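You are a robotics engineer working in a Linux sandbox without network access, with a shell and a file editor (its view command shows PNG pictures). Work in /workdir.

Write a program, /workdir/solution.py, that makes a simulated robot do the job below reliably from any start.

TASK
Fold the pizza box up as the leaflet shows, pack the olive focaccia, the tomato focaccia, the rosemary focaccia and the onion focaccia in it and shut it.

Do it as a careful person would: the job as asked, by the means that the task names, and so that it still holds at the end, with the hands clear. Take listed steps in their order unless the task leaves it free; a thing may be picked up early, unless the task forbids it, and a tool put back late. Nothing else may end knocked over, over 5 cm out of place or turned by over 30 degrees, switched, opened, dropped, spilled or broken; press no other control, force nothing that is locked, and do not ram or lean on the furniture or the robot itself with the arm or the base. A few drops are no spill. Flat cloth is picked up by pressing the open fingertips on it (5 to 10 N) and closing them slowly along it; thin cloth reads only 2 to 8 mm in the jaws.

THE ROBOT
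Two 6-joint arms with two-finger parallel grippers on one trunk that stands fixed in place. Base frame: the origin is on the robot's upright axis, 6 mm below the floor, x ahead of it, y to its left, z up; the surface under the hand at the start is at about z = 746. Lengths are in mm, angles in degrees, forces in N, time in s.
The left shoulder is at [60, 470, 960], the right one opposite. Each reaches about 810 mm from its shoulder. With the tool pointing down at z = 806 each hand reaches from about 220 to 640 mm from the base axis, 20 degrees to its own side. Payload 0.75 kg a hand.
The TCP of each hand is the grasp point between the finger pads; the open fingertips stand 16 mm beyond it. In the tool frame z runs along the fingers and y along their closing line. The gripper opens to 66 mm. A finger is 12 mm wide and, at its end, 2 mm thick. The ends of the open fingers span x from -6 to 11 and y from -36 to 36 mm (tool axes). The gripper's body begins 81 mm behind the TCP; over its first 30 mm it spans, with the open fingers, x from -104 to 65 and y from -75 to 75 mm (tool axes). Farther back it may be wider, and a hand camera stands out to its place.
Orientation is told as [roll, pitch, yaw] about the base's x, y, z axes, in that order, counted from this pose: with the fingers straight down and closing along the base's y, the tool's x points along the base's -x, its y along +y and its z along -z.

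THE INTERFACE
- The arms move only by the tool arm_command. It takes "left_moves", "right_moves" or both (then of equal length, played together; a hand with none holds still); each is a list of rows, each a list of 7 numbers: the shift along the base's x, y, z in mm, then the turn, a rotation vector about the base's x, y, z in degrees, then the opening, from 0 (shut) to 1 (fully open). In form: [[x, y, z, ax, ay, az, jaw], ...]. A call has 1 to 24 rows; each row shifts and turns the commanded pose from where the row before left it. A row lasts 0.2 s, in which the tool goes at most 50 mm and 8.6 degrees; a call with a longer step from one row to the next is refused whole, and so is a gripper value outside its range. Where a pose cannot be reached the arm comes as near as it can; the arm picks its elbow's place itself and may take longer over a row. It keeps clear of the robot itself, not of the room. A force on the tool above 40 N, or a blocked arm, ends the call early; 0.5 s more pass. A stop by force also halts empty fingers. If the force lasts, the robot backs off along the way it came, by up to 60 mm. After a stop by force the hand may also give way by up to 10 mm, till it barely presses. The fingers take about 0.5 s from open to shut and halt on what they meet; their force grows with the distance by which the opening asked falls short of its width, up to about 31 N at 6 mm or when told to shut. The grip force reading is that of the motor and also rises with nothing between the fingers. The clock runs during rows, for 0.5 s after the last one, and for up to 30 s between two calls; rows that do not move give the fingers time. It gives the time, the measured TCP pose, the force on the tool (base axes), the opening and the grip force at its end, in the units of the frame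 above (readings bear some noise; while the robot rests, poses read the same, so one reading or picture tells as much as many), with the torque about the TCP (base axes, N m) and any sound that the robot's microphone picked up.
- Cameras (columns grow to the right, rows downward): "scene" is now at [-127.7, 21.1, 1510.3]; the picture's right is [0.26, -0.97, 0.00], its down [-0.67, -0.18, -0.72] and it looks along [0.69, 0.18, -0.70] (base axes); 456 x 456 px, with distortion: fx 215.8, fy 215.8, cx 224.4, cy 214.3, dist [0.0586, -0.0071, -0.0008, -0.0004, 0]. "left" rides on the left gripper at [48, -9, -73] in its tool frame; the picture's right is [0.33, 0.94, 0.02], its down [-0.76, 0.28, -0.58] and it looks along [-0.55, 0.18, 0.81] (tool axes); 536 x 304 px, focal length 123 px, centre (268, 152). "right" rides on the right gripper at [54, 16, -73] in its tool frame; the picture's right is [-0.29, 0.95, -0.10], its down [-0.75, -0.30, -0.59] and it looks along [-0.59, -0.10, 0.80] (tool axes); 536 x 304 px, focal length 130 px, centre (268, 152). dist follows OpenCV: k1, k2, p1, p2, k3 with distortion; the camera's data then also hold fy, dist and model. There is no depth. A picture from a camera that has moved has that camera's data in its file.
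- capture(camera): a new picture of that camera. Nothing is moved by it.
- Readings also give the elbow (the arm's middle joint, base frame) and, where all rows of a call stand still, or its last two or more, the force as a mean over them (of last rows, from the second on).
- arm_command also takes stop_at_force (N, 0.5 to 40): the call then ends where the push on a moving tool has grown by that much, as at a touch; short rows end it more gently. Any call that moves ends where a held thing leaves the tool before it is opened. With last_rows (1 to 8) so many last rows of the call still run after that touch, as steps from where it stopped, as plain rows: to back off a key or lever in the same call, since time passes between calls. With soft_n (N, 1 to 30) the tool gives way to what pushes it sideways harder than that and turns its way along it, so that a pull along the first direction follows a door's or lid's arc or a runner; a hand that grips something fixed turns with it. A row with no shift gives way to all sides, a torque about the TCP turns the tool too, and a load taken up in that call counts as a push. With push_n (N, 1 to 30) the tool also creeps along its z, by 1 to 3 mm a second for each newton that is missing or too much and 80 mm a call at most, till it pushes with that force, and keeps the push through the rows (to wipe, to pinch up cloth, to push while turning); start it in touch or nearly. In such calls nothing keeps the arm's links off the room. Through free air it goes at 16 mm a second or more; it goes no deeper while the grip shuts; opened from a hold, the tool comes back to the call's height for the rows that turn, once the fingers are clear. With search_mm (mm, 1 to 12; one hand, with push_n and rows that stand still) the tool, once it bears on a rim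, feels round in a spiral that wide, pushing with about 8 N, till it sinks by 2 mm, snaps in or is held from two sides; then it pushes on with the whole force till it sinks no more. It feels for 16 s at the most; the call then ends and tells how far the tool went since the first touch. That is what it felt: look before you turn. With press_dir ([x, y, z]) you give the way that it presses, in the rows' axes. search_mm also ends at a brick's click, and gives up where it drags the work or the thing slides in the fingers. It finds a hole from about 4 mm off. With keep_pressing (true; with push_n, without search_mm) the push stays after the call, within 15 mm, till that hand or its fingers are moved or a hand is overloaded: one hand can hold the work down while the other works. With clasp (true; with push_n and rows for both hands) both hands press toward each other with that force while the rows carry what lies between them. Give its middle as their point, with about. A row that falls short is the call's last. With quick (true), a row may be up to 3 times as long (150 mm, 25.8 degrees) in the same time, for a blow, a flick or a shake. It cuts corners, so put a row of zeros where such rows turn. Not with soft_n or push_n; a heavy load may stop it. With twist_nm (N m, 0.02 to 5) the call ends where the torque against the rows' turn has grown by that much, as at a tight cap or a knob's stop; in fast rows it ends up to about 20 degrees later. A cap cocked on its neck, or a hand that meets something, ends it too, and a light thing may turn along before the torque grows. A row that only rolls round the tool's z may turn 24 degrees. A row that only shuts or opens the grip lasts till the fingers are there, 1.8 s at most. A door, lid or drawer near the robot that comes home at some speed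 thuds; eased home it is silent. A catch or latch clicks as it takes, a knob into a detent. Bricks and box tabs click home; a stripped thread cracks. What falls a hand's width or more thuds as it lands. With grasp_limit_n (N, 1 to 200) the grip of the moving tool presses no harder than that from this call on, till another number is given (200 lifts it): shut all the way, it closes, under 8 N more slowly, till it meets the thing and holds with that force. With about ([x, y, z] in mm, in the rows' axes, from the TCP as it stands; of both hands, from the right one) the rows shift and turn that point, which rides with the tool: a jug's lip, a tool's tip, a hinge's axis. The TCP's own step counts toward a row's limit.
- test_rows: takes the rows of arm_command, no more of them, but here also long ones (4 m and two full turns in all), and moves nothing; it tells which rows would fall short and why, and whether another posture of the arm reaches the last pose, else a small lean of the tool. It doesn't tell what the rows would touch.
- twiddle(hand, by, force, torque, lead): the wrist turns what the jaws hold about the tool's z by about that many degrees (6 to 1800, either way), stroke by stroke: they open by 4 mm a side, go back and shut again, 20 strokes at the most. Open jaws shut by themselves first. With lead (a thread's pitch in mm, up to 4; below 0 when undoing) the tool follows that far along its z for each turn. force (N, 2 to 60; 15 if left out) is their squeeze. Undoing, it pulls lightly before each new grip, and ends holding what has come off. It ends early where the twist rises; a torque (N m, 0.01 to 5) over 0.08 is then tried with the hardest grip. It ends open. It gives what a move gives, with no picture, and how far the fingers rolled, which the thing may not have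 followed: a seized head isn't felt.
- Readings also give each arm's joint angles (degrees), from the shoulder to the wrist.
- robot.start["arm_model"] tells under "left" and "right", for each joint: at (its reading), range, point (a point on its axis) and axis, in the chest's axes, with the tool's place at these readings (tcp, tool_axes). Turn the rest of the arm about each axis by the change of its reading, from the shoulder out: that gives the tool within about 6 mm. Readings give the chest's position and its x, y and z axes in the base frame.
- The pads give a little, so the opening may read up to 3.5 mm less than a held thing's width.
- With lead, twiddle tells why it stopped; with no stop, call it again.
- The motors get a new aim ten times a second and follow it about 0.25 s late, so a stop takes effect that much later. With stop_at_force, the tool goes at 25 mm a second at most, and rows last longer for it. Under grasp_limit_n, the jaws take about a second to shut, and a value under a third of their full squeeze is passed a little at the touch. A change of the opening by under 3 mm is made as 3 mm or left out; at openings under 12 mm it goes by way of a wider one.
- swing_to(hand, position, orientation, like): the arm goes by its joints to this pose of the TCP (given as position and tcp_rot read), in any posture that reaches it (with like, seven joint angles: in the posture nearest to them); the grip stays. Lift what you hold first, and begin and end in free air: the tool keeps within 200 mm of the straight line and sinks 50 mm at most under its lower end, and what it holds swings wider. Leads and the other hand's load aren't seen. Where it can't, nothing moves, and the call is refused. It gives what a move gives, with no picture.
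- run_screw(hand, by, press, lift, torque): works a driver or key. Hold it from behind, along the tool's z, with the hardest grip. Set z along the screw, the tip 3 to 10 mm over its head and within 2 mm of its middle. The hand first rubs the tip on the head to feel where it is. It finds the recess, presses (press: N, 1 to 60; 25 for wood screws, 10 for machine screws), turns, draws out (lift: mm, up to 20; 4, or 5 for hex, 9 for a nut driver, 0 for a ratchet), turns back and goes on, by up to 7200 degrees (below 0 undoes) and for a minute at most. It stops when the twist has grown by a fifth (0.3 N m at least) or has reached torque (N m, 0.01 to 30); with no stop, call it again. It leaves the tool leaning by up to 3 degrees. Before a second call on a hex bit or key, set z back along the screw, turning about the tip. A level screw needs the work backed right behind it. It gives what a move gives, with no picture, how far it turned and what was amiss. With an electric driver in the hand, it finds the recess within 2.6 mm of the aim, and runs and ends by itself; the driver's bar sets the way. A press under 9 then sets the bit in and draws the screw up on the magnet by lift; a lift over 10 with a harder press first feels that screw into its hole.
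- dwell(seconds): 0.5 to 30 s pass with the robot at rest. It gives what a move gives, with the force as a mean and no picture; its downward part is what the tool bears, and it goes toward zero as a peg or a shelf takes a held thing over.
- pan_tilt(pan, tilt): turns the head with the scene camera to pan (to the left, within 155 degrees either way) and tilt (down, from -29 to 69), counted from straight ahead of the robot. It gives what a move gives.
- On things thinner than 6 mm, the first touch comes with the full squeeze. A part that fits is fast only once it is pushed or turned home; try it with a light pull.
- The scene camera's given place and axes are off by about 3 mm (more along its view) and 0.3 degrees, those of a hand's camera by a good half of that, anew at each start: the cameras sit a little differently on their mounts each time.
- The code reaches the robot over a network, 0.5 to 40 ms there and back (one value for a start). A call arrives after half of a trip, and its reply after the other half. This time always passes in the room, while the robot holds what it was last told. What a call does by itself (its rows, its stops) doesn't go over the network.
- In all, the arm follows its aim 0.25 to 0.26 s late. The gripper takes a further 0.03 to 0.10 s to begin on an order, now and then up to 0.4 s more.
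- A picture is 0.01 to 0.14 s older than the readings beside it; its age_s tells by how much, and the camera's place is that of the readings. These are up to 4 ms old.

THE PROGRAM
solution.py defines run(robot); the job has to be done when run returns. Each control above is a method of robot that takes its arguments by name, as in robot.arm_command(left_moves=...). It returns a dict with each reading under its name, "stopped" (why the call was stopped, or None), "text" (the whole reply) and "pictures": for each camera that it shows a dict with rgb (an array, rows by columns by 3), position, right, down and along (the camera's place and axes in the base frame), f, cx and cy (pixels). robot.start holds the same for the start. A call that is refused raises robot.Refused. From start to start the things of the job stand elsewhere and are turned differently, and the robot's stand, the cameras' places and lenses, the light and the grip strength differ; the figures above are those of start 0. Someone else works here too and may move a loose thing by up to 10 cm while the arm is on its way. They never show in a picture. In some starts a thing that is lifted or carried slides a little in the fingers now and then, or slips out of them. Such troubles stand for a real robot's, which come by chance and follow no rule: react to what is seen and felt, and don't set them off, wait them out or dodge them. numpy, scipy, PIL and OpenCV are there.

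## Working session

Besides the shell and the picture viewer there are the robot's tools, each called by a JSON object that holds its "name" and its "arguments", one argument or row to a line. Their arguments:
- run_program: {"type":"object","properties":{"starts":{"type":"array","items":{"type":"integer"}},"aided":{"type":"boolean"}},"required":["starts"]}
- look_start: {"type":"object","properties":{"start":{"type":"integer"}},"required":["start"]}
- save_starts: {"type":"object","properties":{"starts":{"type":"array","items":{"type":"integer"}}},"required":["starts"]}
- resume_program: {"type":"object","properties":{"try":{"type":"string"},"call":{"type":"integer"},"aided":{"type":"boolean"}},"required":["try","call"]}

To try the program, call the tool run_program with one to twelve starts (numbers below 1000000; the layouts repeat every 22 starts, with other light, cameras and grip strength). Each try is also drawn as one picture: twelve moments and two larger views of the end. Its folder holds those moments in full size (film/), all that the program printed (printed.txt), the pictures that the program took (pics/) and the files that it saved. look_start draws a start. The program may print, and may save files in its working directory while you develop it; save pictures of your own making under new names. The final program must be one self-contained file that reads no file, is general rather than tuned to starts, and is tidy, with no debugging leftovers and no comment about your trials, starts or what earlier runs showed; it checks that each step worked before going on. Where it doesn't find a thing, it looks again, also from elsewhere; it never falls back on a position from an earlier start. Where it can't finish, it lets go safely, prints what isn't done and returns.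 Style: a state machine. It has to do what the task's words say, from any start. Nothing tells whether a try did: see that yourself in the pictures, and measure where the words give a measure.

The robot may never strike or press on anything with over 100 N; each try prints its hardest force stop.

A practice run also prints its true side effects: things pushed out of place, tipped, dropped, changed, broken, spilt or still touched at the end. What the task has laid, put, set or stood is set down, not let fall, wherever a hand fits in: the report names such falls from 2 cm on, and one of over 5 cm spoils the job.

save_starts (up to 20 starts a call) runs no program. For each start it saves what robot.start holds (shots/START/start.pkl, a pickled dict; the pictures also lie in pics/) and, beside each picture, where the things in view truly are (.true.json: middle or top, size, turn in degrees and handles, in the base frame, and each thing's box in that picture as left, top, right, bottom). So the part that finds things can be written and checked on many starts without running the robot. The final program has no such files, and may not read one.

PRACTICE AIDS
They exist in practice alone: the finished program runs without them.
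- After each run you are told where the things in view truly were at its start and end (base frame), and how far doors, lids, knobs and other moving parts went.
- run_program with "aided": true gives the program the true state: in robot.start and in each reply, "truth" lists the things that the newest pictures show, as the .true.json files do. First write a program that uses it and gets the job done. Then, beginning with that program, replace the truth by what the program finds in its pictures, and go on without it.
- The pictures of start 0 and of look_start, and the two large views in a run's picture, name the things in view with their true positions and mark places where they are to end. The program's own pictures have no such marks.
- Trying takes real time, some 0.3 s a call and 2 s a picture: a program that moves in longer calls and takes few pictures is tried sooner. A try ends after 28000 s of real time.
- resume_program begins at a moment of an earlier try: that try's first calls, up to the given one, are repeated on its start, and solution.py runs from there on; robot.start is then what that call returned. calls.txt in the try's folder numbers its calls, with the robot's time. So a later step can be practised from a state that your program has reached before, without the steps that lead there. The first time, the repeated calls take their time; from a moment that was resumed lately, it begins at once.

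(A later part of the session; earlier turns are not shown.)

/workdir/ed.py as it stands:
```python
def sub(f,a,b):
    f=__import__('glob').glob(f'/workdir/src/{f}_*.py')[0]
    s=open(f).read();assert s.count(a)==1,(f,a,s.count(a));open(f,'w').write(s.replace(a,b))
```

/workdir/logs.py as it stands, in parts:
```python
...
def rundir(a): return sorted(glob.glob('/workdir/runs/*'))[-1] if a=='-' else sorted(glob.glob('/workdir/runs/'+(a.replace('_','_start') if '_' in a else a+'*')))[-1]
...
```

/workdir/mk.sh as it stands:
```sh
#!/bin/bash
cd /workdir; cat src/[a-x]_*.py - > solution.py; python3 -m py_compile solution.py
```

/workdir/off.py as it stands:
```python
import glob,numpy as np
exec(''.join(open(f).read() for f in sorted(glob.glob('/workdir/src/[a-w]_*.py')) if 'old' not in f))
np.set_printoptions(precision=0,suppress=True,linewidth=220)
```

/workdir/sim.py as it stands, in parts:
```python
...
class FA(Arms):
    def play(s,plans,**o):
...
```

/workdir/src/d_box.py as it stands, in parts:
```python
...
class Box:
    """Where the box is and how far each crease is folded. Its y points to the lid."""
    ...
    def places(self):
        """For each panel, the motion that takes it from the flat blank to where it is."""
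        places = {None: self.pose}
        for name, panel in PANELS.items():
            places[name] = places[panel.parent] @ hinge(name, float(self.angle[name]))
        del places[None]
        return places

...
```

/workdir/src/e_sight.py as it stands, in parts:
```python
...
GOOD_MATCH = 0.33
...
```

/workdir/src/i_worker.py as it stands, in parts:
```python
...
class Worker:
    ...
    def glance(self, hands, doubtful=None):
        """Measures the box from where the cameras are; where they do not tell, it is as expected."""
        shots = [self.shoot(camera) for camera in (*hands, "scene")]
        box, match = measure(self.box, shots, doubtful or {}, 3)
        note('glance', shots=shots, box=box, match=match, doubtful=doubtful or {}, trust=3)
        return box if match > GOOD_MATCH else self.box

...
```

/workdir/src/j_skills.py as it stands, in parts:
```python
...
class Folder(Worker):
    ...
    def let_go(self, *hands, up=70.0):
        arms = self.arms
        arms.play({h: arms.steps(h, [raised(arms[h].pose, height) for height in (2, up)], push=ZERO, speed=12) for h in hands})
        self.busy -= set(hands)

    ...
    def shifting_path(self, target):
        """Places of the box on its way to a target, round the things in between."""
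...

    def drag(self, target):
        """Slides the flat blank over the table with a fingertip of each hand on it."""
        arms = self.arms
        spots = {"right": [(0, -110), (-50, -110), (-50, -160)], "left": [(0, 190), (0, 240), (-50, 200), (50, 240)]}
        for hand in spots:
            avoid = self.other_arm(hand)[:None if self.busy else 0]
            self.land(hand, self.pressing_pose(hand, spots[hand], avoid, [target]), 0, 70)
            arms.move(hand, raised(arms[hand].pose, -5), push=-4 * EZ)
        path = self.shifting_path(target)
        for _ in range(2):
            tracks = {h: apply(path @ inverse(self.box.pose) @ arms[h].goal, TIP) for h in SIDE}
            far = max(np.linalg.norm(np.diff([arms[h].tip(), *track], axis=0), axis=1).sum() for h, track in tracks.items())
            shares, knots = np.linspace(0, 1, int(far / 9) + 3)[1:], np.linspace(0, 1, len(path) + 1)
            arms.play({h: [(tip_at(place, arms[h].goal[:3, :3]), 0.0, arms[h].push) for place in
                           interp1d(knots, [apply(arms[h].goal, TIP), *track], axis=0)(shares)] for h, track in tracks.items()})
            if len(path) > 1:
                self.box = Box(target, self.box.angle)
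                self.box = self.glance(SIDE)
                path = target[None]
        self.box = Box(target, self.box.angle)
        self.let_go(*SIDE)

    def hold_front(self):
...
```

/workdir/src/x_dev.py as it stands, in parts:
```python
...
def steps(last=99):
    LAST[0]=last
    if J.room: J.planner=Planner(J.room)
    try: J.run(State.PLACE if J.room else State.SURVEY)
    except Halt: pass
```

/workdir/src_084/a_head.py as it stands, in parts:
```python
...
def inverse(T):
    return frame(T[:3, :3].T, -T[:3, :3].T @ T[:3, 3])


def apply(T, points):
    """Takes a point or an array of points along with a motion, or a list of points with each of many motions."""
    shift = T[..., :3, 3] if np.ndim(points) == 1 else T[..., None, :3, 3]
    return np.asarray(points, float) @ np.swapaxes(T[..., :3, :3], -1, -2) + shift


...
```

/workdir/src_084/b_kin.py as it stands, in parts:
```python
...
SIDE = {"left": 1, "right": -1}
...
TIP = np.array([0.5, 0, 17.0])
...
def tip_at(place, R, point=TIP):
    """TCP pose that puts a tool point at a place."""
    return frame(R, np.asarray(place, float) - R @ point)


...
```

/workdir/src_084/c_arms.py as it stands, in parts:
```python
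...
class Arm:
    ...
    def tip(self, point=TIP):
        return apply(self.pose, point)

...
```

View /workdir/pics/m.png

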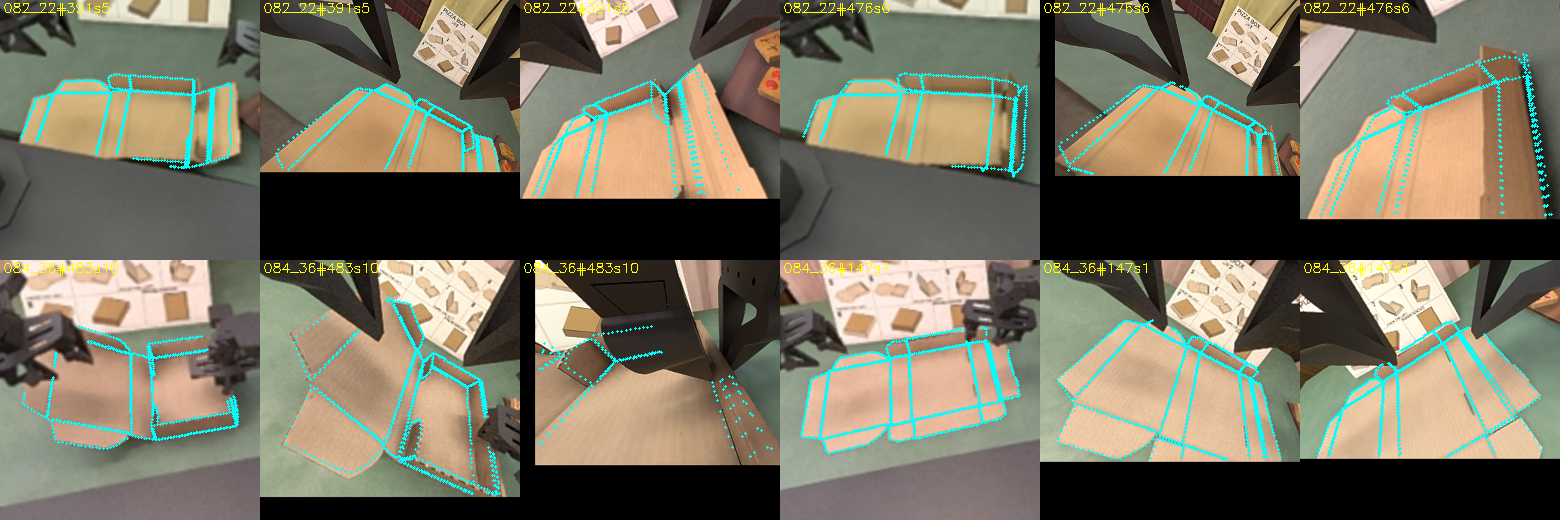

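```bash
cd /workdir && export OMP_NUM_THREADS=1 && cat > /tmp/e.py <<'E'
import sys;sys.path.insert(0,'/workdir')
from ed import sub
sub('i','return box if match > GOOD_MATCH else self.box','return box if match > SURE_MATCH else self.box')
sub('e','GOOD_MATCH = 0.33','GOOD_MATCH, SURE_MATCH = 0.33, 0.43')
E
python3 /tmp/e.py; for r in 28 31 36 43; do python3 det.py 084_$r 0 999 'fell short|!!.*reach' | head -3; done; cat src/g_strokes.py
```

```text
!! 80 left hand out of reach, approached as far as the arm can row 9 (row 9: the arm would meet the robot's body; short by 4.0 mm and 0.0 degrees)
#81 TROUBLE the left hand fell short of its goal [311 171]y-8
!! 82 left hand out of reach, approached as far as the arm can row 1 (row 1: the arm would meet the robot's body; short by 5.0 mm and 0.0 degrees)
!! 78 right hand out of reach, approached as far as the arm can row 6 (row 6: the arm would meet the robot's body; short by 4.0 mm and 0.0 degrees)
#79 TROUBLE the right hand fell short of its goal [325 163]y8


# ---------------------------------------------------------------- where the hands go to work the card
# A stroke maps the progress of a fold to the tool's pose, its opening and the load that it has to exert.

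CREASE_MOMENT = 1.72
SIDE_HEIGHT = 48.3
PRYING_SPOT = -45 * EY
GRIP_LEANS = (12, 18, 24, 6, 0)
ROLL_LEANS = ((12, 10), (12, 3), (24, 17), (24, 10), (24, 3), (12, -4))
SLOTS = ((36, 35), (-38, 35), (36, -34), (-38, -34))


def legs(stroke, stops):
    """Cuts a stroke at the stops into legs for Arms.follow."""
    return [[stroke(t) for t in ((a + b) / 2, b)] for a, b in zip(stops, stops[1:])]


def prying_tool(name):
    """The left tool's attitude with one pad facing the edge of a side, and that pad."""
    out = PANELS[name].out
    R = attitude(90, 8, atan2d(-out[1], -out[0]))
    return R, pad(np.sign(R[:, 1] @ out))


def prying_pose(box, name, place):
    return box.pose @ tip_at(place, *prying_tool(name))


def side_stroke(box, name, crease, angle):
    """A pad pushes a side over."""
    out = PANELS[name].out
    ray, across = out * cosd(angle) + EZ * sind(angle), EZ * cosd(angle) - out * sind(angle)
    if angle < 82:
        height = np.clip(SIDE_HEIGHT * sind(angle) - 14, 2, 34)
        place = SIDE_HEIGHT * ray - (SIDE_HEIGHT * sind(angle) - height) * (EZ + 0.14 * out)
        load = 6 * across - np.clip((65 - angle) / 6, 0, 6) * ray
    else:
        place, load = 35 * ray, 7.5 * across
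    return prying_pose(box, name, crease + place - CARD / 2 * across + 25 * EY), 1.0, box.way(load)


def ear_pose(box, name, R, angle, off=0.0):
    """The shut fingers, in attitude R, lie against the outer face of an ear."""
    panel, T = PANELS[name], box.folded({name: angle}).place(name)
    flank = FINGERS @ R.T
    flank = flank[flank[:, 2] < 24] @ T[:3, :3]
    radius = np.clip(42 - np.average(flank @ panel.out, weights=np.exp(flank @ (EZ - 0.2 * panel.out) / 2)), 30, 56)
    place = panel.crease + radius * panel.out - 4 * np.sign(panel.crease[0]) * EX - (CARD / 2 + flank[:, 2].max() + off) * EZ
    return tip_at(apply(T, place), R)


def side_grip(box, end, along, pitch, lean):
    """A standing side is between the fingers."""
    return box.pose @ tip_at([(102 + lean / 3) * end, along, 24], rx(pitch) @ attitude(90, lean, 90 + 90 * end))


def tipping_stroke(box, end, angle):
    """A grip on a side swings the base up about the front crease."""
    swing = about(rx(angle), PANELS["front"].crease)
    pose = tip_at(apply(swing, [104 * end, 55, 24]), rx(0.45 * angle - 15) @ attitude(90, 6, 90 + 90 * end))
    return box.pose @ pose, 0.0, box.way(min(4, angle / 4) * swing[:3, 2])


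def ray_at(slope):
    """The direction of a part of the front wall that has risen to a slope."""
    return EZ * sind(slope) - EY * cosd(slope)


def pinning_pose(box, front):
    """The shut left fingers reach between the ears and bear on the front wall."""
    return box.pose @ tip_at(PANELS["front"].crease + 33 * ray_at(front) + 3 * ray_at(front + 90), rx(-50) @ ry(-8) @ DOWN)


def hooking_stroke(box, lean, front, slope):
    """The shut right fingers push the inner wall up to a slope, first with their flank and then with their tips."""
    flank = max(slope, 65)
    edge = PANELS["front"].crease + 48 * ray_at(front) + 52 * ray_at(slope)
    place = edge - np.interp(slope, [65, 110], [28, 20]) * ray_at(flank) - 3.5 * ray_at(flank + 90)
    return box.pose @ tip_at(place, rx(45) @ ry(-lean) @ DOWN), 0.0, box.way(np.interp(slope, [50, 110], [3, 7]) * ray_at(slope + 90))


def rolling_stroke(box, leans, front, slope=0.0):
    """The outer finger raises the front wall; the inner one rolls the inner wall over to a slope."""
    ray, across = ray_at(front), ray_at(front + 90)
    tilt, width, load = np.interp(front, [40, 80], [48, 62]), OPENING, 5 * across
    outer = (PANELS["front"].crease - 10 * EX + np.interp(slope, [180, 235], [38, 24]) * ray
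             - (CARD / 2 + 14 * max(0, sind(90 - tilt - front))) * across)
    if slope:
        rolled = Box(np.eye(4), {"front": front, "top": min(88, slope - front - 8), "inner": max(8, slope - front - 88)})
        span = apply(rolled.place("inner"), [-10, -165, -CARD / 2]) - outer
        tilt, width = max(0, atan2d(span[2], span[1])), np.linalg.norm(span) + np.interp(slope, [170, 210], [0, 5])
        load = np.interp(slope, [150, 185], [5, 1]) * EY - np.interp(slope, [150, 195], [0, 12]) * EZ
    jaw, lean = width / OPENING, np.interp(tilt, [0, 25], leans)
    return box.pose @ tip_at(outer, rx(tilt) @ ry(-lean) @ DOWN, pad(-1, jaw)), jaw, box.way(load)


def front_grip(box, lean, width=10.0, rock=0.0, height=15.0):
    """The rolled front wall is between the fingers."""
    return box.pose @ tip_at([-10, -83 + width / 2, height], rx(rock) @ ry(-lean) @ DOWN)


def rolling_poses(box, leans):
    """The pose from which the front wall is approached, and some that the hand passes as it rolls it."""
    before = frame(p=box.way([0, -18, 2])) @ rolling_stroke(box, leans, box.angle["front"])[0]
    return [before, *(rolling_stroke(box, leans, 85, slope)[0] for slope in (122, 140, 160, 182, 235)), front_grip(box, leans[0], 22)]


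def raising_pose(box, slope):
    """The lower finger is behind the end of the lid, which rises to a slope in one with the back wall."""
    place = apply(about(rx(slope), PANELS["back"].crease), [0, 298, -CARD / 2 - 24 * max(0, sind(45 - slope))])
    return box.pose @ tip_at(place, rx(np.clip(slope, 45, 75) - 90) @ DOWN, pad(1))


def rim_pose(box, name, twist, out, up, point=TIP):
    """The tool is twisted about the crease of a wing or the flap, with one of its points out and up from there."""
    panel = PANELS[name]
    place = panel.crease + abs(panel.out[0]) * 34 * EY + out * panel.out + up * EZ
    R = turn(twist * np.cross(panel.out, EZ)) @ rz(min(4, -15 * panel.out[0])) @ rx(-90) @ DOWN
    return box.place("lid") @ tip_at(place, R, point)


def twisting_pose(box, name, angle):
    """A grip holds a wing or the flap at an angle; for the flap the lid dips to spare the wrist."""
    radius, dip = (10, box.angle["back"] - 16) if name == "flap" else (25, 0)
    lowered = box.folded({"back": box.angle["back"] - dip * np.interp(angle, [70, 124], [0, 1])})
    return rim_pose(lowered, name, angle, radius * cosd(angle), radius * sind(angle))


def flattening_pose(box, name, twist, inward, jaw=1.0, below=3.0):
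    """One finger is under the lid and the other outside a standing wing."""
    return rim_pose(box, name, -twist, -inward, -below - 5 * sind(twist), pad(1, jaw))


def closing_stroke(box, slope):
    """The front finger leads the lid shut while the other backs the box."""
    T = box.folded({"back": min(slope, 90), "lid": max(0, slope - 90)}).place("lid")
    lean = np.interp(slope, [40, 90, 136, 162, 180], [62, 47, 45, 28, 20])
    along = np.interp(slope, [40, 95, 136], [132, 85, (OPENING * cosd(lean) - 1) / -cosd(max(slope, 136))])
    place = apply(T, [-25, 129.7 + along, -CARD / 2 - np.interp(slope, [40, 70, 150], [8, 2, 1])])
    return tip_at(place, box.pose[:3, :3] @ rx(-lean) @ DOWN, pad(-1)), 1.0, np.interp(slope, [40, 125], [0, 5]) * T[:3, 2]


def fence_pose(box, x, y, z, lean=42):
    """The right hand leans in from the front, under the closing lid."""
    return box.pose @ tip_at([x, y, z], attitude(-90, lean, 90))


def piece_grip(piece, pitch, roll=0.0):
    """The fingers are on the long sides of a focaccia, their tips swung by pitch toward its x and by roll toward its y."""
    depth = PIECE[2] / 2 - 3.5 - 5 * abs(sind(pitch)) - 25 * abs(sind(roll))
    return piece @ tip_at([-pitch / 4, 0, -depth], rx(roll) @ ry(-pitch) @ DOWN)


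def slot_pose(box, slot):
    return box.pose @ frame(rz(90), [*slot, (CARD + PIECE[2]) / 2])


def slot_pitches(slot):
    """How far the fingers can lean in a slot without touching the front wall."""
    return (0, 5, 10, 15) + (21, 27) * (slot[1] > 0)


def viewing_pose(target, R, distance):
    """The hand's camera sees the target from a distance, clear of the fingers."""
    return tip_at(target, R, np.array([50 - 0.17 * distance, 0, distance - 73]))
```

```bash
cd /workdir && export OMP_NUM_THREADS=1 && cat > /tmp/e.py <<'E'
import sys;sys.path.insert(0,'/workdir')
from ed import sub
sub('j','''        path = self.shifting_path(target)
        for _ in range(2):
            tracks = {h: apply(path @ inverse(self.box.pose) @ arms[h].goal, TIP) for h in SIDE}
            far = max(np.linalg.norm(np.diff([arms[h].tip(), *track], axis=0), axis=1).sum() for h, track in tracks.items())
            shares, knots = np.linspace(0, 1, int(far / 9) + 3)[1:], np.linspace(0, 1, len(path) + 1)
            arms.play({h: [(tip_at(place, arms[h].goal[:3, :3]), 0.0, arms[h].push) for place in
                           interp1d(knots, [apply(arms[h].goal, TIP), *track], axis=0)(shares)] for h, track in tracks.items()})
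            if len(path) > 1:
                self.box = Box(target, self.box.angle)
                self.box = self.glance(SIDE)
                path = target[None]
        self.box = Box(target, self.box.angle)
        self.let_go(*SIDE)
''','''        self.shove(self.shifting_path(target))
        self.box = self.glance(SIDE)
        with contextlib.suppress(Trouble):
            self.shove(target[None])
        self.let_go(*SIDE)
''')
sub('j','''    def drag(self, target):
''','''    def shove(self, path):
        """Moves the fingertips of both hands in step, so that the blank under them passes through a row of places."""
        arms = self.arms
        tracks = {h: apply([arms[h].goal, *path @ inverse(self.box.pose) @ arms[h].goal], TIP) for h in SIDE}
        far = max(np.linalg.norm(np.diff(track, axis=0), axis=1).sum() for track in tracks.values())
        shares, knots = np.linspace(0, 1, int(far / 9) + 3)[1:], np.linspace(0, 1, len(path) + 1)
        arms.play({h: [(tip_at(place, arms[h].goal[:3, :3]), 0.0, arms[h].push) for place in interp1d(knots, track, axis=0)(shares)]
                   for h, track in tracks.items()})
        self.box = Box(path[-1], self.box.angle)

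    def drag(self, target):
'''.replace("apply([arms[h].goal, *path @ inverse(self.box.pose) @ arms[h].goal], TIP)","apply(np.array([self.box.pose, *path]) @ inverse(self.box.pose) @ arms[h].goal, TIP)"))
E
python3 /tmp/e.py; cat > mkq.sh <<'X'
#!/bin/bash
./mk.sh <<'E'

def trial():
    global TRIES
    TRIES=4;QUIET[0]=1;steps()
E
X
chmod +x mkq.sh; ./mkq.sh; cat sim.py | head -60; cat det.py
```

```text
"""kinematic dry run of the whole job: sim.py [-v] layouts"""
import pickle,sys,time
exec(open('/workdir/off.py').read())
ROOMS=pickle.load(open('/workdir/rooms.pkl','rb'));from cam import start
def note(*a,**k): pass
def measure(b,*a): return b,1
class Rob:
    Refused=ZeroDivisionError
class FA(Arms):
    def play(s,plans,**o):
        n=max(map(len,plans.values()));H={}
        for h in SIDE:
            a=s.arm[h];p=plans.get(h,[(a.goal,a.jaw,a.push)]);p=p+p[-1:]*(n-len(p));T=np.array([x[0] for x in p]);H[h]=hull(h,T,p[-1][1])
            if h in plans:
                q=joints_for(h,T);w=np.linalg.norm(wrist(h,T),axis=1);x,y,z,r=np.moveaxis(H[h][:,:-6],-1,0);sx,sy,sz=shoulder(h)
                body=(np.minimum(np.maximum(x-BODY_FRONT,z-BODY_TOP),np.maximum(np.hypot(x-sx,y-sy)-68,z-sz-55))-r).min()
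                m=np.minimum(q-JOINT_RANGE[:,0],JOINT_RANGE[:,1]-q).min(0);k=h[0].upper()
                s.rec(k+f'q{m.argmin()+1}',m.min(),5);s.rec(k+'far',602-w.max(),14);s.rec(k+'near',w.min()-145,15);s.rec(k+'body',body,8);s.rec(k+'room',s.J.room.gap(H[h][:,14:] if s.J.number==13 else H[h]).min(),6)
                s.rec(k+'jump',-np.abs(np.diff([a.q,*q],axis=0)).max(),-35);s.rec(k+'box',gap(H[h][:,14:],s.J.box.balls()).min() if s.J.number not in(4,9,10,11,12,14) and not s.shifting or not s.J.busy else 99,0)
                a.goal,a.jaw,a.push=p[-1];a.q=a.aim=a.ordered=a.q_before=q[-1];a.width=max(a.jaw*66,40 if s.J.number==13 else 8)
        s.rec('arms',min(gap(a,b) for a,b in zip(*H.values())),-1 if s.J.number==5 else 3);s.sounds=['click']
    def rec(s,k,v,lim):
        if v<min(lim,s.bad.get(k,(999,))[0]):
            f=sys._getframe();w=[]
            while f: w+=[f.f_code.co_name];f=f.f_back
            s.bad[k]=(v,[x for x in w if x not in('rec','play','move','reach','nudge','follow')][0])
    def wait(s,t): pass
    def settle(s,*a,**k): pass
    def bear(s,*a): pass
Arm.learn=lambda s:None
class FJ(Job):
    def land(s,hand,pose,jaw,clear=60.):
        s.approach(hand,raised(pose,clear),jaw);s.arms.move(hand,raised(pose,-3));s.arms.move(hand,pose);return ZERO
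    def pry(s,name):
        s.arms['left'].force=s.box.way(20*PANELS[name].out)+20*EZ;r=Job.pry(s,name);s.arms['left'].force=ZERO;return r
    def shoot(s,c): return type('S',(),dict(camera=c))
    def pieces_near(s,*a): return []
    def confirm(s,*a): pass
    def measure(s,*a,**k): return True
    def pack(s,_):
        s.release_front()
        for P,slot in zip(s.room.pieces,SLOTS):
            g,d=s.grips(P,slot);[s.pieces_under(p) for p in s.room.search_spots()[:2+6*(slot==SLOTS[0])]];s.travel('right',raised(g,85));s.arms.move('right',g,raised(g,70));s.travel('right',raised(d,70),.6,below=12);s.arms.move('right',d,raised(d,70));s.pieces_under(s.box.pose[:3,3])
def fmt(A):
    t=' '.join(f'{k}{v:.0f}:{w}' for k,(v,w) in A.bad.items());A.bad={};return f'<{t}>' if t else ''
def one(s):
    rng=np.random.default_rng(s);r=Rob();r.start=start(s%22);J=FJ(r);A=J.arms=FA(r);A.J=J;A.bad={};A.shifting=0
    P,d,_=ROOMS[s%22];J.box=Box(P);J.room=Room.__new__(Room);J.room.__dict__.update(d);J.room.furnish(J.room.pieces);J.planner=Planner(J.room);J.park(*SIDE);J.look();A.bad={};o=f'{s}:'
    for J.number,st in enumerate(STEPS):
        T=J.planner.better_place(J.number,J.box.pose)
        if T is not None:
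            A.shifting=1;(J.slide if J.number else J.drag)(T);A.shifting=0;J.box.pose=T@frame(rz(rng.normal()*1.5),[*rng.normal(size=2)*3,0]);J.look()
            o+=f' ({T[0,3]:.0f},{T[1,3]:.0f},{atan2d(T[1,0],T[0,0]):.0f})'+fmt(A)
        o+=f' {(50*place_costs(J.room,J.number,raised(J.box.pose,-J.box.pose[2,3])[None])[0])**(1/3):.0f}'
        getattr(J,st.skill)(st.part);J.box=J.box.folded(st.result)
        J.box.pose=J.box.pose@{4:frame(rz(2),[4,6,0]),5:frame(rz(-1),[-6,18,0])}.get(J.number,np.eye(4));J.look();t=fmt(A);o+=f'[{J.number}]'*bool(t)+t
    return o
if __name__=='__main__':
    import multiprocessing as mp
    for o in mp.Pool(2).imap(one,list(map(int,sys.argv[1:])) or range(22)): print(o,flush=True)
import sys,logs,re
a,b=int(sys.argv[2]),int(sys.argv[3])
for l in open(logs.rundir(sys.argv[1])+'/detail.txt'):
    m=re.search(r'\d+',l)
    if m and a<=int(m[0])<=b and (len(sys.argv)<5 or re.search(sys.argv[4],l)): print(l,end='')
```

{"name": "run_program", "arguments": {
  "starts": [30,33,34,66],
  "aided": true
}}

```text
start 30: the program ran to its end; ended at 1330 s after 668 calls; force stops 0; side effects: none; picture: runs/085_start30/film.png
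truly, at the start (base frame, mm): pizza box middle [287.0, 71.0, 738.0], turned -10.0 degrees; olive focaccia middle [463.0, -203.0, 759.0], turned 144.0 degrees; pizza box inside top [287.0, 72.0, 740.0], turned -10.0 degrees; tomato focaccia middle [510.0, -279.0, 759.0], turned -14.0 degrees; rosemary focaccia middle [401.0, -313.0, 759.0], turned 91.0 degrees; onion focaccia middle [384.0, -228.0, 759.0], turned 156.0 degrees; serving board middle [439.0, -249.0, 743.0], turned -63.0 degrees; pizza box front wall middle [269.0, -34.0, 738.0], turned to -0.0 degrees (shut 90.0, open 0.0); pizza box wall top middle [264.0, -61.0, 738.0], turned to -0.0 degrees (shut 90.0, open 0.0); pizza box inner wall middle [260.0, -87.0, 738.0], turned to -0.0 degrees (shut 90.0, open 0.0); pizza box right front ear middle [392.0, -57.0, 738.0], turned to -0.0 degrees (shut 90.0, open 0.0); pizza box right side middle [411.0, 49.0, 738.0], turned to 0.0 degrees (shut 90.0, open 0.0); pizza box left side middle [163.0, 92.0, 738.0], turned to 0.0 degrees (shut 90.0, open 0.0); pizza box back wall middle [305.0, 175.0, 738.0], turned to -0.0 degrees (shut 90.0, open 0.0); pizza box right back ear middle [429.0, 153.0, 738.0], turned to 0.0 degrees (shut 90.0, open 0.0); pizza box left back ear middle [182.0, 196.0, 738.0], turned to 0.0 degrees (shut 90.0, open 0.0)
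truly, at the end (base frame, mm): pizza box wall top middle [396.0, -63.0, 787.0], turned to 90.3 degrees (shut 90.0, open 0.0); pizza box front wall middle [396.0, -67.0, 763.0], turned to 89.4 degrees (shut 90.0, open 0.0); pizza box inner wall middle [396.0, -59.0, 763.0], turned to 88.9 degrees (shut 90.0, open 0.0); pizza box lid flap middle [396.0, -55.0, 764.0], turned to 86.1 degrees (shut 90.0, open 0.0); pizza box lid middle [397.0, 22.0, 785.0], turned to 93.6 degrees (shut 90.0, open 0.0); pizza box left lid wing middle [303.0, 21.0, 767.0], turned to 100.9 degrees (shut 90.0, open 0.0); pizza box left side middle [296.0, 16.0, 763.0], turned to 90.3 degrees (shut 90.0, open 0.0); pizza box back wall middle [398.0, 98.0, 763.0], turned to 87.5 degrees (shut 90.0, open 0.0); serving board middle [439.0, -249.0, 743.0], turned -63.0 degrees; pizza box right side middle [499.0, 14.0, 763.0], turned to 89.6 degrees (shut 90.0, open 0.0); leaflet middle [700.0, 72.0, 870.0], turned -89.0 degrees
truly, parts that move: pizza box front wall turns from 90 (shut) to 0 (open) degrees: -0 at the start, -0 to 93.1 on the way, 89.4 at the end; pizza box wall top turns from 90 (shut) to 0 (open) degrees: -0 at the start, -0 to 119.9 on the way, 90.3 at the end; pizza box inner wall turns from 90 (shut) to 0 (open) degrees: -0 at the start, -0 to 110.2 on the way, 88.9 at the end; pizza box right front ear turns from 90 (shut) to 0 (open) degrees: -0 at the start, -12.7 to 150.2 on the way, 89.6 at the end; pizza box right side turns from 90 (shut) to 0 (open) degrees: 0 at the start, 0 to 142.2 on the way, 89.6 at the end; pizza box left side turns from 90 (shut) to 0 (open) degrees: 0 at the start, 0 to 147.3 on the way, 90.3 at the end; pizza box back wall turns from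 90 (shut) to 0 (open) degrees: -0 at the start, -1.6 to 90.7 on the way, 87.5 at the end; pizza box right back ear turns from 90 (shut) to 0 (open) degrees: 0 at the start, -12.9 to 159.9 on the way, 89.6 at the end
#47 CAL off[1 -1 1] L[1 1 -0 -1 -1 -1] R[2 0 -0 -4 -1 5] 0.49
The box is folded, holds the four focaccias and is shut.
['#668 DID 14 shut_lid [397 15]y-1 back=88 fbe=90 flap=86 lid=94 nbe=90']

start 33: the program ran to its end; ended at 1314 s after 665 calls; force stops 0; side effects: none; picture: runs/085_start33/film.png
truly, at the start (base frame, mm): pizza box middle [361.0, 65.0, 736.0], turned -27.0 degrees; olive focaccia middle [307.0, -293.0, 757.0], turned -59.0 degrees; pizza box inside top [362.0, 67.0, 738.0], turned -27.0 degrees; tomato focaccia middle [380.0, -208.0, 757.0], turned 85.0 degrees; rosemary focaccia middle [394.0, -362.0, 757.0], turned -89.0 degrees; onion focaccia middle [435.0, -299.0, 757.0], turned 178.0 degrees; pizza box front wall middle [314.0, -29.0, 736.0], turned to -0.0 degrees (shut 90.0, open 0.0); pizza box wall top middle [302.0, -54.0, 736.0], turned to -0.0 degrees (shut 90.0, open 0.0); pizza box inner wall middle [290.0, -78.0, 736.0], turned to 0.0 degrees (shut 90.0, open 0.0); pizza box left front ear middle [201.0, 25.0, 736.0], turned to -0.0 degrees (shut 90.0, open 0.0); serving board middle [382.0, -288.0, 741.0], turned -140.0 degrees; pizza box left side middle [249.0, 121.0, 736.0], turned to 0.0 degrees (shut 90.0, open 0.0); pizza box right front ear middle [426.0, -87.0, 736.0], turned to -0.0 degrees (shut 90.0, open 0.0); pizza box right side middle [474.0, 9.0, 736.0], turned to 0.0 degrees (shut 90.0, open 0.0); pizza box back wall middle [408.0, 160.0, 736.0], turned to -0.0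 degrees (shut 90.0, open 0.0); pizza box left back ear middle [296.0, 215.0, 736.0], turned to 0.0 degrees (shut 90.0, open 0.0)
truly, at the end (base frame, mm): pizza box wall top middle [390.0, -72.0, 784.0], turned to 88.6 degrees (shut 90.0, open 0.0); pizza box lid flap middle [390.0, -64.0, 766.0], turned to 87.5 degrees (shut 90.0, open 0.0); pizza box front wall middle [390.0, -75.0, 760.0], turned to 89.4 degrees (shut 90.0, open 0.0); pizza box inner wall middle [390.0, -68.0, 761.0], turned to 90.6 degrees (shut 90.0, open 0.0); pizza box left lid wing middle [298.0, 12.0, 767.0], turned to 100.0 degrees (shut 90.0, open 0.0); pizza box lid middle [391.0, 14.0, 785.0], turned to 92.1 degrees (shut 90.0, open 0.0); pizza box left side middle [290.0, 8.0, 760.0], turned to 91.0 degrees (shut 90.0, open 0.0); pizza box back wall middle [393.0, 89.0, 760.0], turned to 87.4 degrees (shut 90.0, open 0.0); serving board middle [382.0, -288.0, 741.0], turned -140.0 degrees; pizza box right side middle [493.0, 5.0, 760.0], turned to 89.5 degrees (shut 90.0, open 0.0); leaflet middle [679.0, -4.0, 867.0], turned -99.0 degrees
truly, parts that move: pizza box front wall turns from 90 (shut) to 0 (open) degrees: -0 at the start, -0 to 90.5 on the way, 89.4 at the end; pizza box wall top turns from 90 (shut) to 0 (open) degrees: -0 at the start, -0 to 117.4 on the way, 88.6 at the end; pizza box inner wall turns from 90 (shut) to 0 (open) degrees: 0 at the start, 0 to 109.3 on the way, 90.6 at the end; pizza box left front ear turns from 90 (shut) to 0 (open) degrees: -0 at the start, -27.7 to 152.5 on the way, 89.6 at the end; pizza box left side turns from 90 (shut) to 0 (open) degrees: 0 at the start, 0 to 148.1 on the way, 91 at the end; pizza box right front ear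 turns from 90 (shut) to 0 (open) degrees: -0 at the start, -14.9 to 146.7 on the way, 89.6 at the end; pizza box right side turns from 90 (shut) to 0 (open) degrees: 0 at the start, 0 to 143.3 on the way, 89.5 at the end; pizza box back wall turns from 90 (shut) to 0 (open) degrees: -0 at the start, -1.4 to 90.7 on the way, 87.4 at the end
#48 CAL off[-6 4 1] L[1 0 0 -3 2 2] R[0 -0 0 1 -1 0] 0.50
The box is folded, holds the four focaccias and is shut.
['#665 DID 14 shut_lid [391 6]y-1 back=87 flap=88 lid=92']

start 34: the program ran to its end; ended at 1288 s after 657 calls; force stops 0; side effects: none; picture: runs/085_start34/film.png
truly, at the start (base frame, mm): pizza box middle [434.0, 71.0, 747.0], turned -3.0 degrees; olive focaccia middle [382.0, -209.0, 769.0], turned -10.0 degrees; pizza box inside top [434.0, 73.0, 748.0], turned -3.0 degrees; tomato focaccia middle [407.0, -306.0, 769.0], turned -25.0 degrees; rosemary focaccia middle [500.0, -318.0, 769.0], turned 9.0 degrees; onion focaccia middle [491.0, -202.0, 769.0], turned 149.0 degrees; serving board middle [439.0, -271.0, 752.0], turned -179.0 degrees; pizza box left side middle [309.0, 79.0, 747.0], turned to 0.0 degrees (shut 90.0, open 0.0); pizza box left front ear middle [302.0, -29.0, 747.0], turned to -0.0 degrees (shut 90.0, open 0.0); pizza box left back ear middle [315.0, 184.0, 747.0], turned to 0.0 degrees (shut 90.0, open 0.0); pizza box front wall middle [428.0, -34.0, 747.0], turned to -0.0 degrees (shut 90.0, open 0.0); pizza box wall top middle [426.0, -62.0, 747.0], turned to -0.0 degrees (shut 90.0, open 0.0); pizza box inner wall middle [425.0, -89.0, 747.0], turned to -0.0 degrees (shut 90.0, open 0.0); pizza box back wall middle [441.0, 177.0, 747.0], turned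 to -0.0 degrees (shut 90.0, open 0.0); pizza box left lid wing middle [332.0, 287.0, 747.0], turned to 0.0 degrees (shut 90.0, open 0.0); pizza box right side middle [560.0, 64.0, 747.0], turned to 0.0 degrees (shut 90.0, open 0.0)
truly, at the end (base frame, mm): pizza box wall top middle [382.0, -82.0, 795.0], turned to 90.6 degrees (shut 90.0, open 0.0); pizza box front wall middle [382.0, -86.0, 771.0], turned to 89.4 degrees (shut 90.0, open 0.0); pizza box inner wall middle [382.0, -79.0, 771.0], turned to 88.5 degrees (shut 90.0, open 0.0); pizza box lid flap middle [382.0, -74.0, 768.0], turned to 85.5 degrees (shut 90.0, open 0.0); pizza box lid middle [383.0, 3.0, 791.0], turned to 94.3 degrees (shut 90.0, open 0.0); pizza box left lid wing middle [289.0, 1.0, 773.0], turned to 100.1 degrees (shut 90.0, open 0.0); pizza box left side middle [282.0, -3.0, 771.0], turned to 91.3 degrees (shut 90.0, open 0.0); pizza box back wall middle [383.0, 78.0, 771.0], turned to 88.1 degrees (shut 90.0, open 0.0); serving board middle [439.0, -271.0, 752.0], turned -179.0 degrees; pizza box right side middle [484.0, -5.0, 771.0], turned to 89.6 degrees (shut 90.0, open 0.0); leaflet middle [695.0, 122.0, 878.0], turned -87.0 degrees
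truly, parts that move: pizza box left side turns from 90 (shut) to 0 (open) degrees: 0 at the start, 0 to 148.5 on the way, 91.3 at the end; pizza box left front ear turns from 90 (shut) to 0 (open) degrees: -0 at the start, -28.2 to 154.7 on the way, 89.6 at the end; pizza box left back ear turns from 90 (shut) to 0 (open) degrees: 0 at the start, -28.5 to 168.5 on the way, 92.7 at the end; pizza box front wall turns from 90 (shut) to 0 (open) degrees: -0 at the start, -0 to 90.6 on the way, 89.4 at the end; pizza box wall top turns from 90 (shut) to 0 (open) degrees: -0 at the start, -0 to 116.2 on the way, 90.6 at the end; pizza box inner wall turns from 90 (shut) to 0 (open) degrees: -0 at the start, -0 to 109.1 on the way, 88.5 at the end; pizza box back wall turns from 90 (shut) to 0 (open) degrees: -0 at the start, -1.6 to 90.7 on the way, 88.1 at the end; pizza box left lid wing turns from 90 (shut) to 0 (open) degrees: 0 at the start, 0 to 172 on the way, 100.1 at the end
#47 CAL off[-0 3 2] L[-0 -0 -0 -0 2 -1] R[0 -0 -0 0 -0 3] 0.49
The box is folded, holds the four focaccias and is shut.
['#657 DID 14 shut_lid [383 -4]y-0 back=88 fbe=90 flap=86 lid=94']

start 66: the program ran to its end; ended at 1787 s after 927 calls; force stops 0; side effects: none; picture: runs/085_start66/film.png
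truly, at the start (base frame, mm): pizza box middle [386.0, 265.0, 748.0], turned -14.0 degrees; olive focaccia middle [342.0, -114.0, 770.0], turned -11.0 degrees; pizza box inside top [387.0, 267.0, 749.0], turned -14.0 degrees; tomato focaccia middle [394.0, -64.0, 770.0], turned 48.0 degrees; rosemary focaccia middle [465.0, -85.0, 770.0], turned -84.0 degrees; onion focaccia middle [404.0, -181.0, 770.0], turned -129.0 degrees; pizza box front wall middle [361.0, 162.0, 748.0], turned to -0.0 degrees (shut 90.0, open 0.0); pizza box wall top middle [355.0, 136.0, 748.0], turned to -0.0 degrees (shut 90.0, open 0.0); pizza box right side middle [508.0, 235.0, 748.0], turned to 0.0 degrees (shut 90.0, open 0.0); pizza box inner wall middle [348.0, 110.0, 748.0], turned to -0.0 degrees (shut 90.0, open 0.0); pizza box left side middle [264.0, 295.0, 748.0], turned to 0.0 degrees (shut 90.0, open 0.0); pizza box back wall middle [412.0, 368.0, 748.0], turned to -0.0 degrees (shut 90.0, open 0.0); pizza box right front ear middle [483.0, 131.0, 748.0], turned to -0.0 degrees (shut 90.0, open 0.0); pizza box left front ear middle [239.0, 191.0, 748.0], turned to -0.0 degrees (shut 90.0, open 0.0); pizza box right back ear middle [533.0, 337.0, 748.0], turned to 0.0 degrees (shut 90.0, open 0.0); serving board middle [404.0, -99.0, 753.0], turned 144.0 degrees
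truly, at the end (base frame, mm): pizza box middle [387.0, 200.0, 748.0], turned -6.0 degrees; pizza box wall top middle [379.0, 122.0, 796.0], turned to 91.3 degrees (shut 90.0, open 0.0); pizza box lid flap middle [380.0, 130.0, 775.0], turned to 87.1 degrees (shut 90.0, open 0.0); pizza box front wall middle [379.0, 118.0, 772.0], turned to 89.4 degrees (shut 90.0, open 0.0); pizza box inner wall middle [380.0, 125.0, 772.0], turned to 87.8 degrees (shut 90.0, open 0.0); pizza box left lid wing middle [295.0, 213.0, 777.0], turned to 101.1 degrees (shut 90.0, open 0.0); pizza box lid middle [388.0, 206.0, 795.0], turned to 92.6 degrees (shut 90.0, open 0.0); pizza box left side middle [286.0, 210.0, 772.0], turned to 89.7 degrees (shut 90.0, open 0.0); pizza box left back ear middle [321.0, 284.0, 772.0], turned to 92.7 degrees (shut 90.0, open 0.0); pizza box back wall middle [396.0, 282.0, 772.0], turned to 87.7 degrees (shut 90.0, open 0.0); pizza box right side middle [488.0, 189.0, 772.0], turned to 89.7 degrees (shut 90.0, open 0.0); serving board middle [403.0, -100.0, 753.0], turned 144.0 degrees
truly, parts that move: pizza box front wall turns from 90 (shut) to 0 (open) degrees: -0 at the start, -0 to 91.3 on the way, 89.4 at the end; pizza box wall top turns from 90 (shut) to 0 (open) degrees: -0 at the start, -0 to 121.4 on the way, 91.3 at the end; pizza box right side turns from 90 (shut) to 0 (open) degrees: 0 at the start, 0 to 142.6 on the way, 89.7 at the end; pizza box inner wall turns from 90 (shut) to 0 (open) degrees: -0 at the start, -0 to 108.5 on the way, 87.8 at the end; pizza box left side turns from 90 (shut) to 0 (open) degrees: 0 at the start, 0 to 148.5 on the way, 89.7 at the end; pizza box back wall turns from 90 (shut) to 0 (open)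 degrees: -0 at the start, -1.6 to 90.7 on the way, 87.7 at the end; pizza box right front ear turns from 90 (shut) to 0 (open) degrees: -0 at the start, -13.6 to 139.2 on the way, 89.6 at the end; pizza box left front ear turns from 90 (shut) to 0 (open) degrees: -0 at the start, -28.4 to 170.1 on the way, 89.6 at the end
#49 CAL off[7 -3 2] L[0 -0 0 -0 -3 0] R[1 -0 -1 -4 0 0] 0.49
#85 TROUBLE the finger slipped off the far side [387 270]y-14
#157 TROUBLE the finger slipped off the far side [308 230]y-1
#196 TROUBLE the finger slipped off the far side [317 236]y-1
The box is folded, holds the four focaccias and is shut.
['#927 DID 14 shut_lid [387 200]y-6 back=88 fbe=92 flap=87 lid=93 nbe=93']
```

```bash
cd /workdir && cat > lk.py <<'E'
import sys,logs,re,numpy as np
for r in sys.argv[1:]:
    E=[];bad=[]
    for l in open(logs.rundir(r)+'/detail.txt'):
        m=re.match(r'#(\d+) (look|glance) m(\S+) e\[(\S+) (\S+)\](\S+)(.*)',l)
        if m:
            v=[float(m[i]) for i in (3,4,5,6)]
            if m[2]=='look': E.append(v)
            if (m[2]=='look' and (v[0]<.5 or np.hypot(*v[1:3])>4 or abs(v[3])>1.5 or m[7].strip())) or (v[0]>.43 and np.hypot(*v[1:3])>10): bad.append(l.strip().replace(' look','').replace('m0','m'))
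    E=np.abs(E);print(r,len(E),'m',np.percentile(E[:,0],[0,50]).round(2),'xy90',np.percentile(E[:,1:],90,axis=0).round(1),'; '.join(bad))
E
python3 lk.py 085_30 085_33 085_34 085_66; python3 det.py 085_66 49 260 | grep -v glance | cut -c1-120
```

```text
085_30 20 m [0.55 0.62] xy90 [3.  2.1 0.5] #276 m.66 e[2 1]0.5 ns=78/84; #530 m.66 e[4 3]0.3; #668 m.56 e[3 2]0.3 inner=95/89
085_33 20 m [0.71 0.77] xy90 [2.  2.  0.4] #665 m.74 e[0 -1]-0.1 nbe=96/90
085_34 20 m [0.61 0.71] xy90 [2.  3.  0.3] #657 m.73 e[1 -1]-0.0 inner=95/88
085_66 29 m [0.48 0.65] xy90 [2.2 2.  0.5] #336 m.55 e[-0 -0]-0.1 ns=78/84; #367 m.62 e[-2 -0]0.0 fs=76/82; #577 m.48 e[-1 0]-0.3; #779 m.49 e[1 3]0.7; #868 m.48 e[-1 2]0.3; #927 m.68 e[-1 -1]-0.2 top=85/91 inner=95/88
#49 CAL off[7 -3 2] L[0 -0 0 -0 -3 0] R[1 -0 -1 -4 0 0] 0.49
#58 look m0.72 e[-1 -1]0.1
#66 landed r[-45 -91 9] off[0 5 11] F[-1 -6 7] w0 dz=7.7 [388 269]y-14
#69 held r[-44 -91 9] off[1 1 0] F[-0 2 27] w0 [388 270]y-14
#75 landed l[128 -44 1] off[1 1 5] F[-4 2 6] w65 dz=-1.9 [388 270]y-14
#76 glide 13.1 5.8 l[130 -45 7] off[1 -0 1] F[-1 1 -1] w66 [388 270]y-14
#77 glide 9.2 0.3 l[126 -44 2] off[0 1 -2] F[5 -2 -2] w66 [388 270]y-14
#78 glide 6.8 0.3 l[124 -43 2] off[0 2 -1] F[5 -2 -2] w66 [388 270]y-14
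#79 glide 3.5 1.2 l[121 -44 2] off[-1 1 0] F[6 -1 -2] w66 [388 270]y-14
#80 glide 1.5 0.9 l[119 -45 2] off[0 0 0] F[7 -2 -2] w66 [388 270]y-14
#81 glide 1.0 2.2 l[118 -45 3] off[3 0 1] F[9 -2 -2] w66 [388 270]y-14 fs=2
#82 edge 1.2 l[118 -45 2] off[-0 0 1] F[13 1 2] w66 crease=[102 -45 -3] [388 270]y-14 fs=-0
#83 pry 8 -0,4 l[117 -44 11] off[-0 0 2] F[19 -0 -1] w66 [388 270]y-14 fs=11
#84 pry 20 -30,-3 l[88 -62 7] off[-27 -18 -10] F[3 -1 -2] w66 [387 270]y-14 fs=0
#85 reached 12 r[-38 -92 9] off[7 -1 0] F[2 4 26] w0 [387 270]y-14
#85 TROUBLE the finger slipped off the far side [387 270]y-14
#100 look m0.73 e[-1 -0]0.1
#109 landed r[-50 -157 9] off[0 3 10] F[-1 -6 8] w0 dz=7.3 [389 275]y-14
#116 landed l[-1 189 -1] off[-1 -1 5] F[-5 -1 16] w0 dz=-2.4 [390 275]y-14
#128 look m0.64 e[-3 -1]-0.5
#128 PUT [310 224]0 [307 226]y-1
#137 landed r[-44 -92 9] off[1 4 11] F[-2 -6 8] w0 dz=7.8 [308 230]y-1
#140 held r[-43 -91 9] off[1 0 0] F[1 -0 28] w0 [308 230]y-1
#148 landed l[129 -46 1] off[1 -1 5] F[-2 3 8] w66 dz=-2.2 [308 230]y-1
#149 glide 12.9 7.1 l[130 -48 8] off[1 -3 2] F[1 -1 -2] w66 [308 230]y-1
#150 glide 10.1 4.4 l[127 -46 5] off[1 -1 2] F[4 -2 -2] w66 [308 230]y-1
#151 glide 5.9 1.1 l[123 -44 2] off[-1 1 -0] F[4 -2 -2] w66 [308 230]y-1
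#152 glide 4.7 0.9 l[122 -45 2] off[1 -0 -0] F[4 -2 -1] w66 [308 230]y-1
#153 glide 2.8 2.7 l[120 -44 4] off[2 1 2] F[5 -2 -1] w66 [308 230]y-1
#154 glide 0.7 2.8 l[118 -44 4] off[3 1 2] F[4 -2 0] w66 [308 230]y-1
#155 edge 3.0 l[115 -45 4] off[-3 0 3] F[7 6 12] w66 crease=[99 -45 -4] [308 230]y-1
#156 pry 8 -27,0 l[87 -57 6] off[-27 -12 -3] F[5 1 4] w66 [308 230]y-1
#157 reached 0 r[-43 -91 9] off[1 0 0] F[3 -0 31] w0 [308 230]y-1
#157 TROUBLE the finger slipped off the far side [308 230]y-1
#172 look m0.67 e[-1 -1]-0.5
#180 landed r[-43 -90 9] off[2 6 11] F[-3 -6 9] w0 dz=7.9 [313 237]y-1
#183 held r[-42 -90 9] off[1 -0 0] F[-3 -3 27] w0 [313 237]y-1
#187 landed l[127 -45 1] off[-0 -0 5] F[-3 3 8] w65 dz=-2.2 [313 237]y-1
#188 glide 11.1 5.7 l[128 -47 7] off[-1 -2 1] F[-1 1 -2] w66 [313 237]y-1
#189 glide 8.9 3.7 l[126 -45 5] off[-0 -0 1] F[3 -1 -1] w66 [313 237]y-1
#190 glide 6.7 0.9 l[124 -44 2] off[0 1 -0] F[5 -2 -2] w66 [313 237]y-1
#191 glide 3.8 0.3 l[121 -45 1] off[-0 0 -1] F[4 -3 -2] w66 [313 237]y-1
#192 glide 2.9 2.0 l[120 -44 3] off[2 1 1] F[5 -2 -1] w66 [313 237]y-1
#193 glide 2.5 2.4 l[119 -42 3] off[5 3 1] F[8 -2 -1] w66 [313 237]y-1
#194 edge 2.9 l[112 -46 4] off[-6 -1 3] F[5 7 11] w66 crease=[96 -46 -4] [313 237]y-1
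#195 pry 8 -29,1 l[83 -59 6] off[-28 -14 -3] F[4 -1 2] w66 [316 236]y-1
#196 reached 0 r[-35 -92 9] off[7 -1 1] F[0 1 29] w0 [317 236]y-1
#196 TROUBLE the finger slipped off the far side [317 236]y-1
#211 look m0.53 e[1 0]0.5
#219 landed r[-43 -94 4] off[2 2 5] F[-2 -5 6] w0 dz=2.4 [320 240]y-0
#222 held r[-42 -93 3] off[1 1 0] F[2 5 29] w0 [321 241]y-0
#228 landed l[128 -44 1] off[1 1 5] F[-1 1 8] w66 dz=-2.2 [321 241]y-0
#229 glide 12.9 5.7 l[130 -46 7] off[1 -1 1] F[0 -0 -3] w66 [321 241]y-0
#230 glide 10.1 4.1 l[127 -44 5] off[1 1 1] F[3 -1 -1] w66 [321 241]y-0
#231 glide 7.9 2.8 l[125 -45 4] off[1 -0 1] F[4 -2 -1] w66 [321 241]y-0
#232 glide 3.2 -0.0 l[120 -45 1] off[-1 -0 -1] F[3 -2 -1] w66 [321 241]y-0
#233 glide 0.6 0.6 l[118 -44 2] off[-0 1 -0] F[4 -1 -1] w66 [321 241]y-0
#234 glide 0.2 0.8 l[117 -44 2] off[3 1 0] F[4 -1 -2] w66 [321 241]y-0
#235 edge 0.2 l[117 -44 1] off[-0 1 0] F[9 4 6] w66 crease=[101 -44 -4] [321 241]y-0
#236 pry 8 -0,2 l[116 -43 9] off[-0 0 0] F[19 -1 -2] w66 [320 241]y-0 fs=9
#237 pry 20 -0,2 l[113 -42 19] off[-1 1 1] F[19 -1 -1] w66 [320 242]y0 fs=22
#238 pry 35 -0,1 l[108 -42 30] off[-1 1 1] F[17 -0 3] w66 [320 242]y0 fs=36
#239 pry 50 0,2 l[99 -42 39] off[-2 1 2] F[15 0 8] w66 [320 242]y0 fs=52
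#240 reached 52 r[-42 -93 3] off[1 1 0] F[1 3 27] w0 [320 242]y0 fs=22
#242 [1 0 -0] l[95 -22 24] off[-4 -3 -1] F[7 -2 -2] w66 [320 242]y0 fs=53
#243 [2 1 1] l[81 -22 32] off[-4 -3 -2] F[8 -3 -4] w66 [319 242]y0 fs=72
#244 [3 1 1] l[68 -18 37] off[-3 0 -1] F[8 -3 -2] w66 [319 242]y1 fs=94
#245 [3 1 1] l[57 -18 35] off[0 1 -0] F[6 -2 -0] w66 [319 242]y1 fs=110
#246 [3 0 1] l[46 -18 29] off[1 1 1] F[5 -1 3] w66 [319 242]y1 fs=131
#247 [-0 1 1] l[46 -19 23] off[8 -0 3] F[5 0 11] w66 [319 242]y1 fbe=-3 ffe=-3 fs=138
#248 [-3 2 1] l[45 -19 22] off[7 -0 2] F[7 -2 12] w66 [319 242]y1 fbe=-7 ffe=-7 fs=140
#258 look m0.62 e[1 -1]0.1
#258 DID 0 fold_side [319 242]y1 fbe=-1 ffe=-1 fs=82
```

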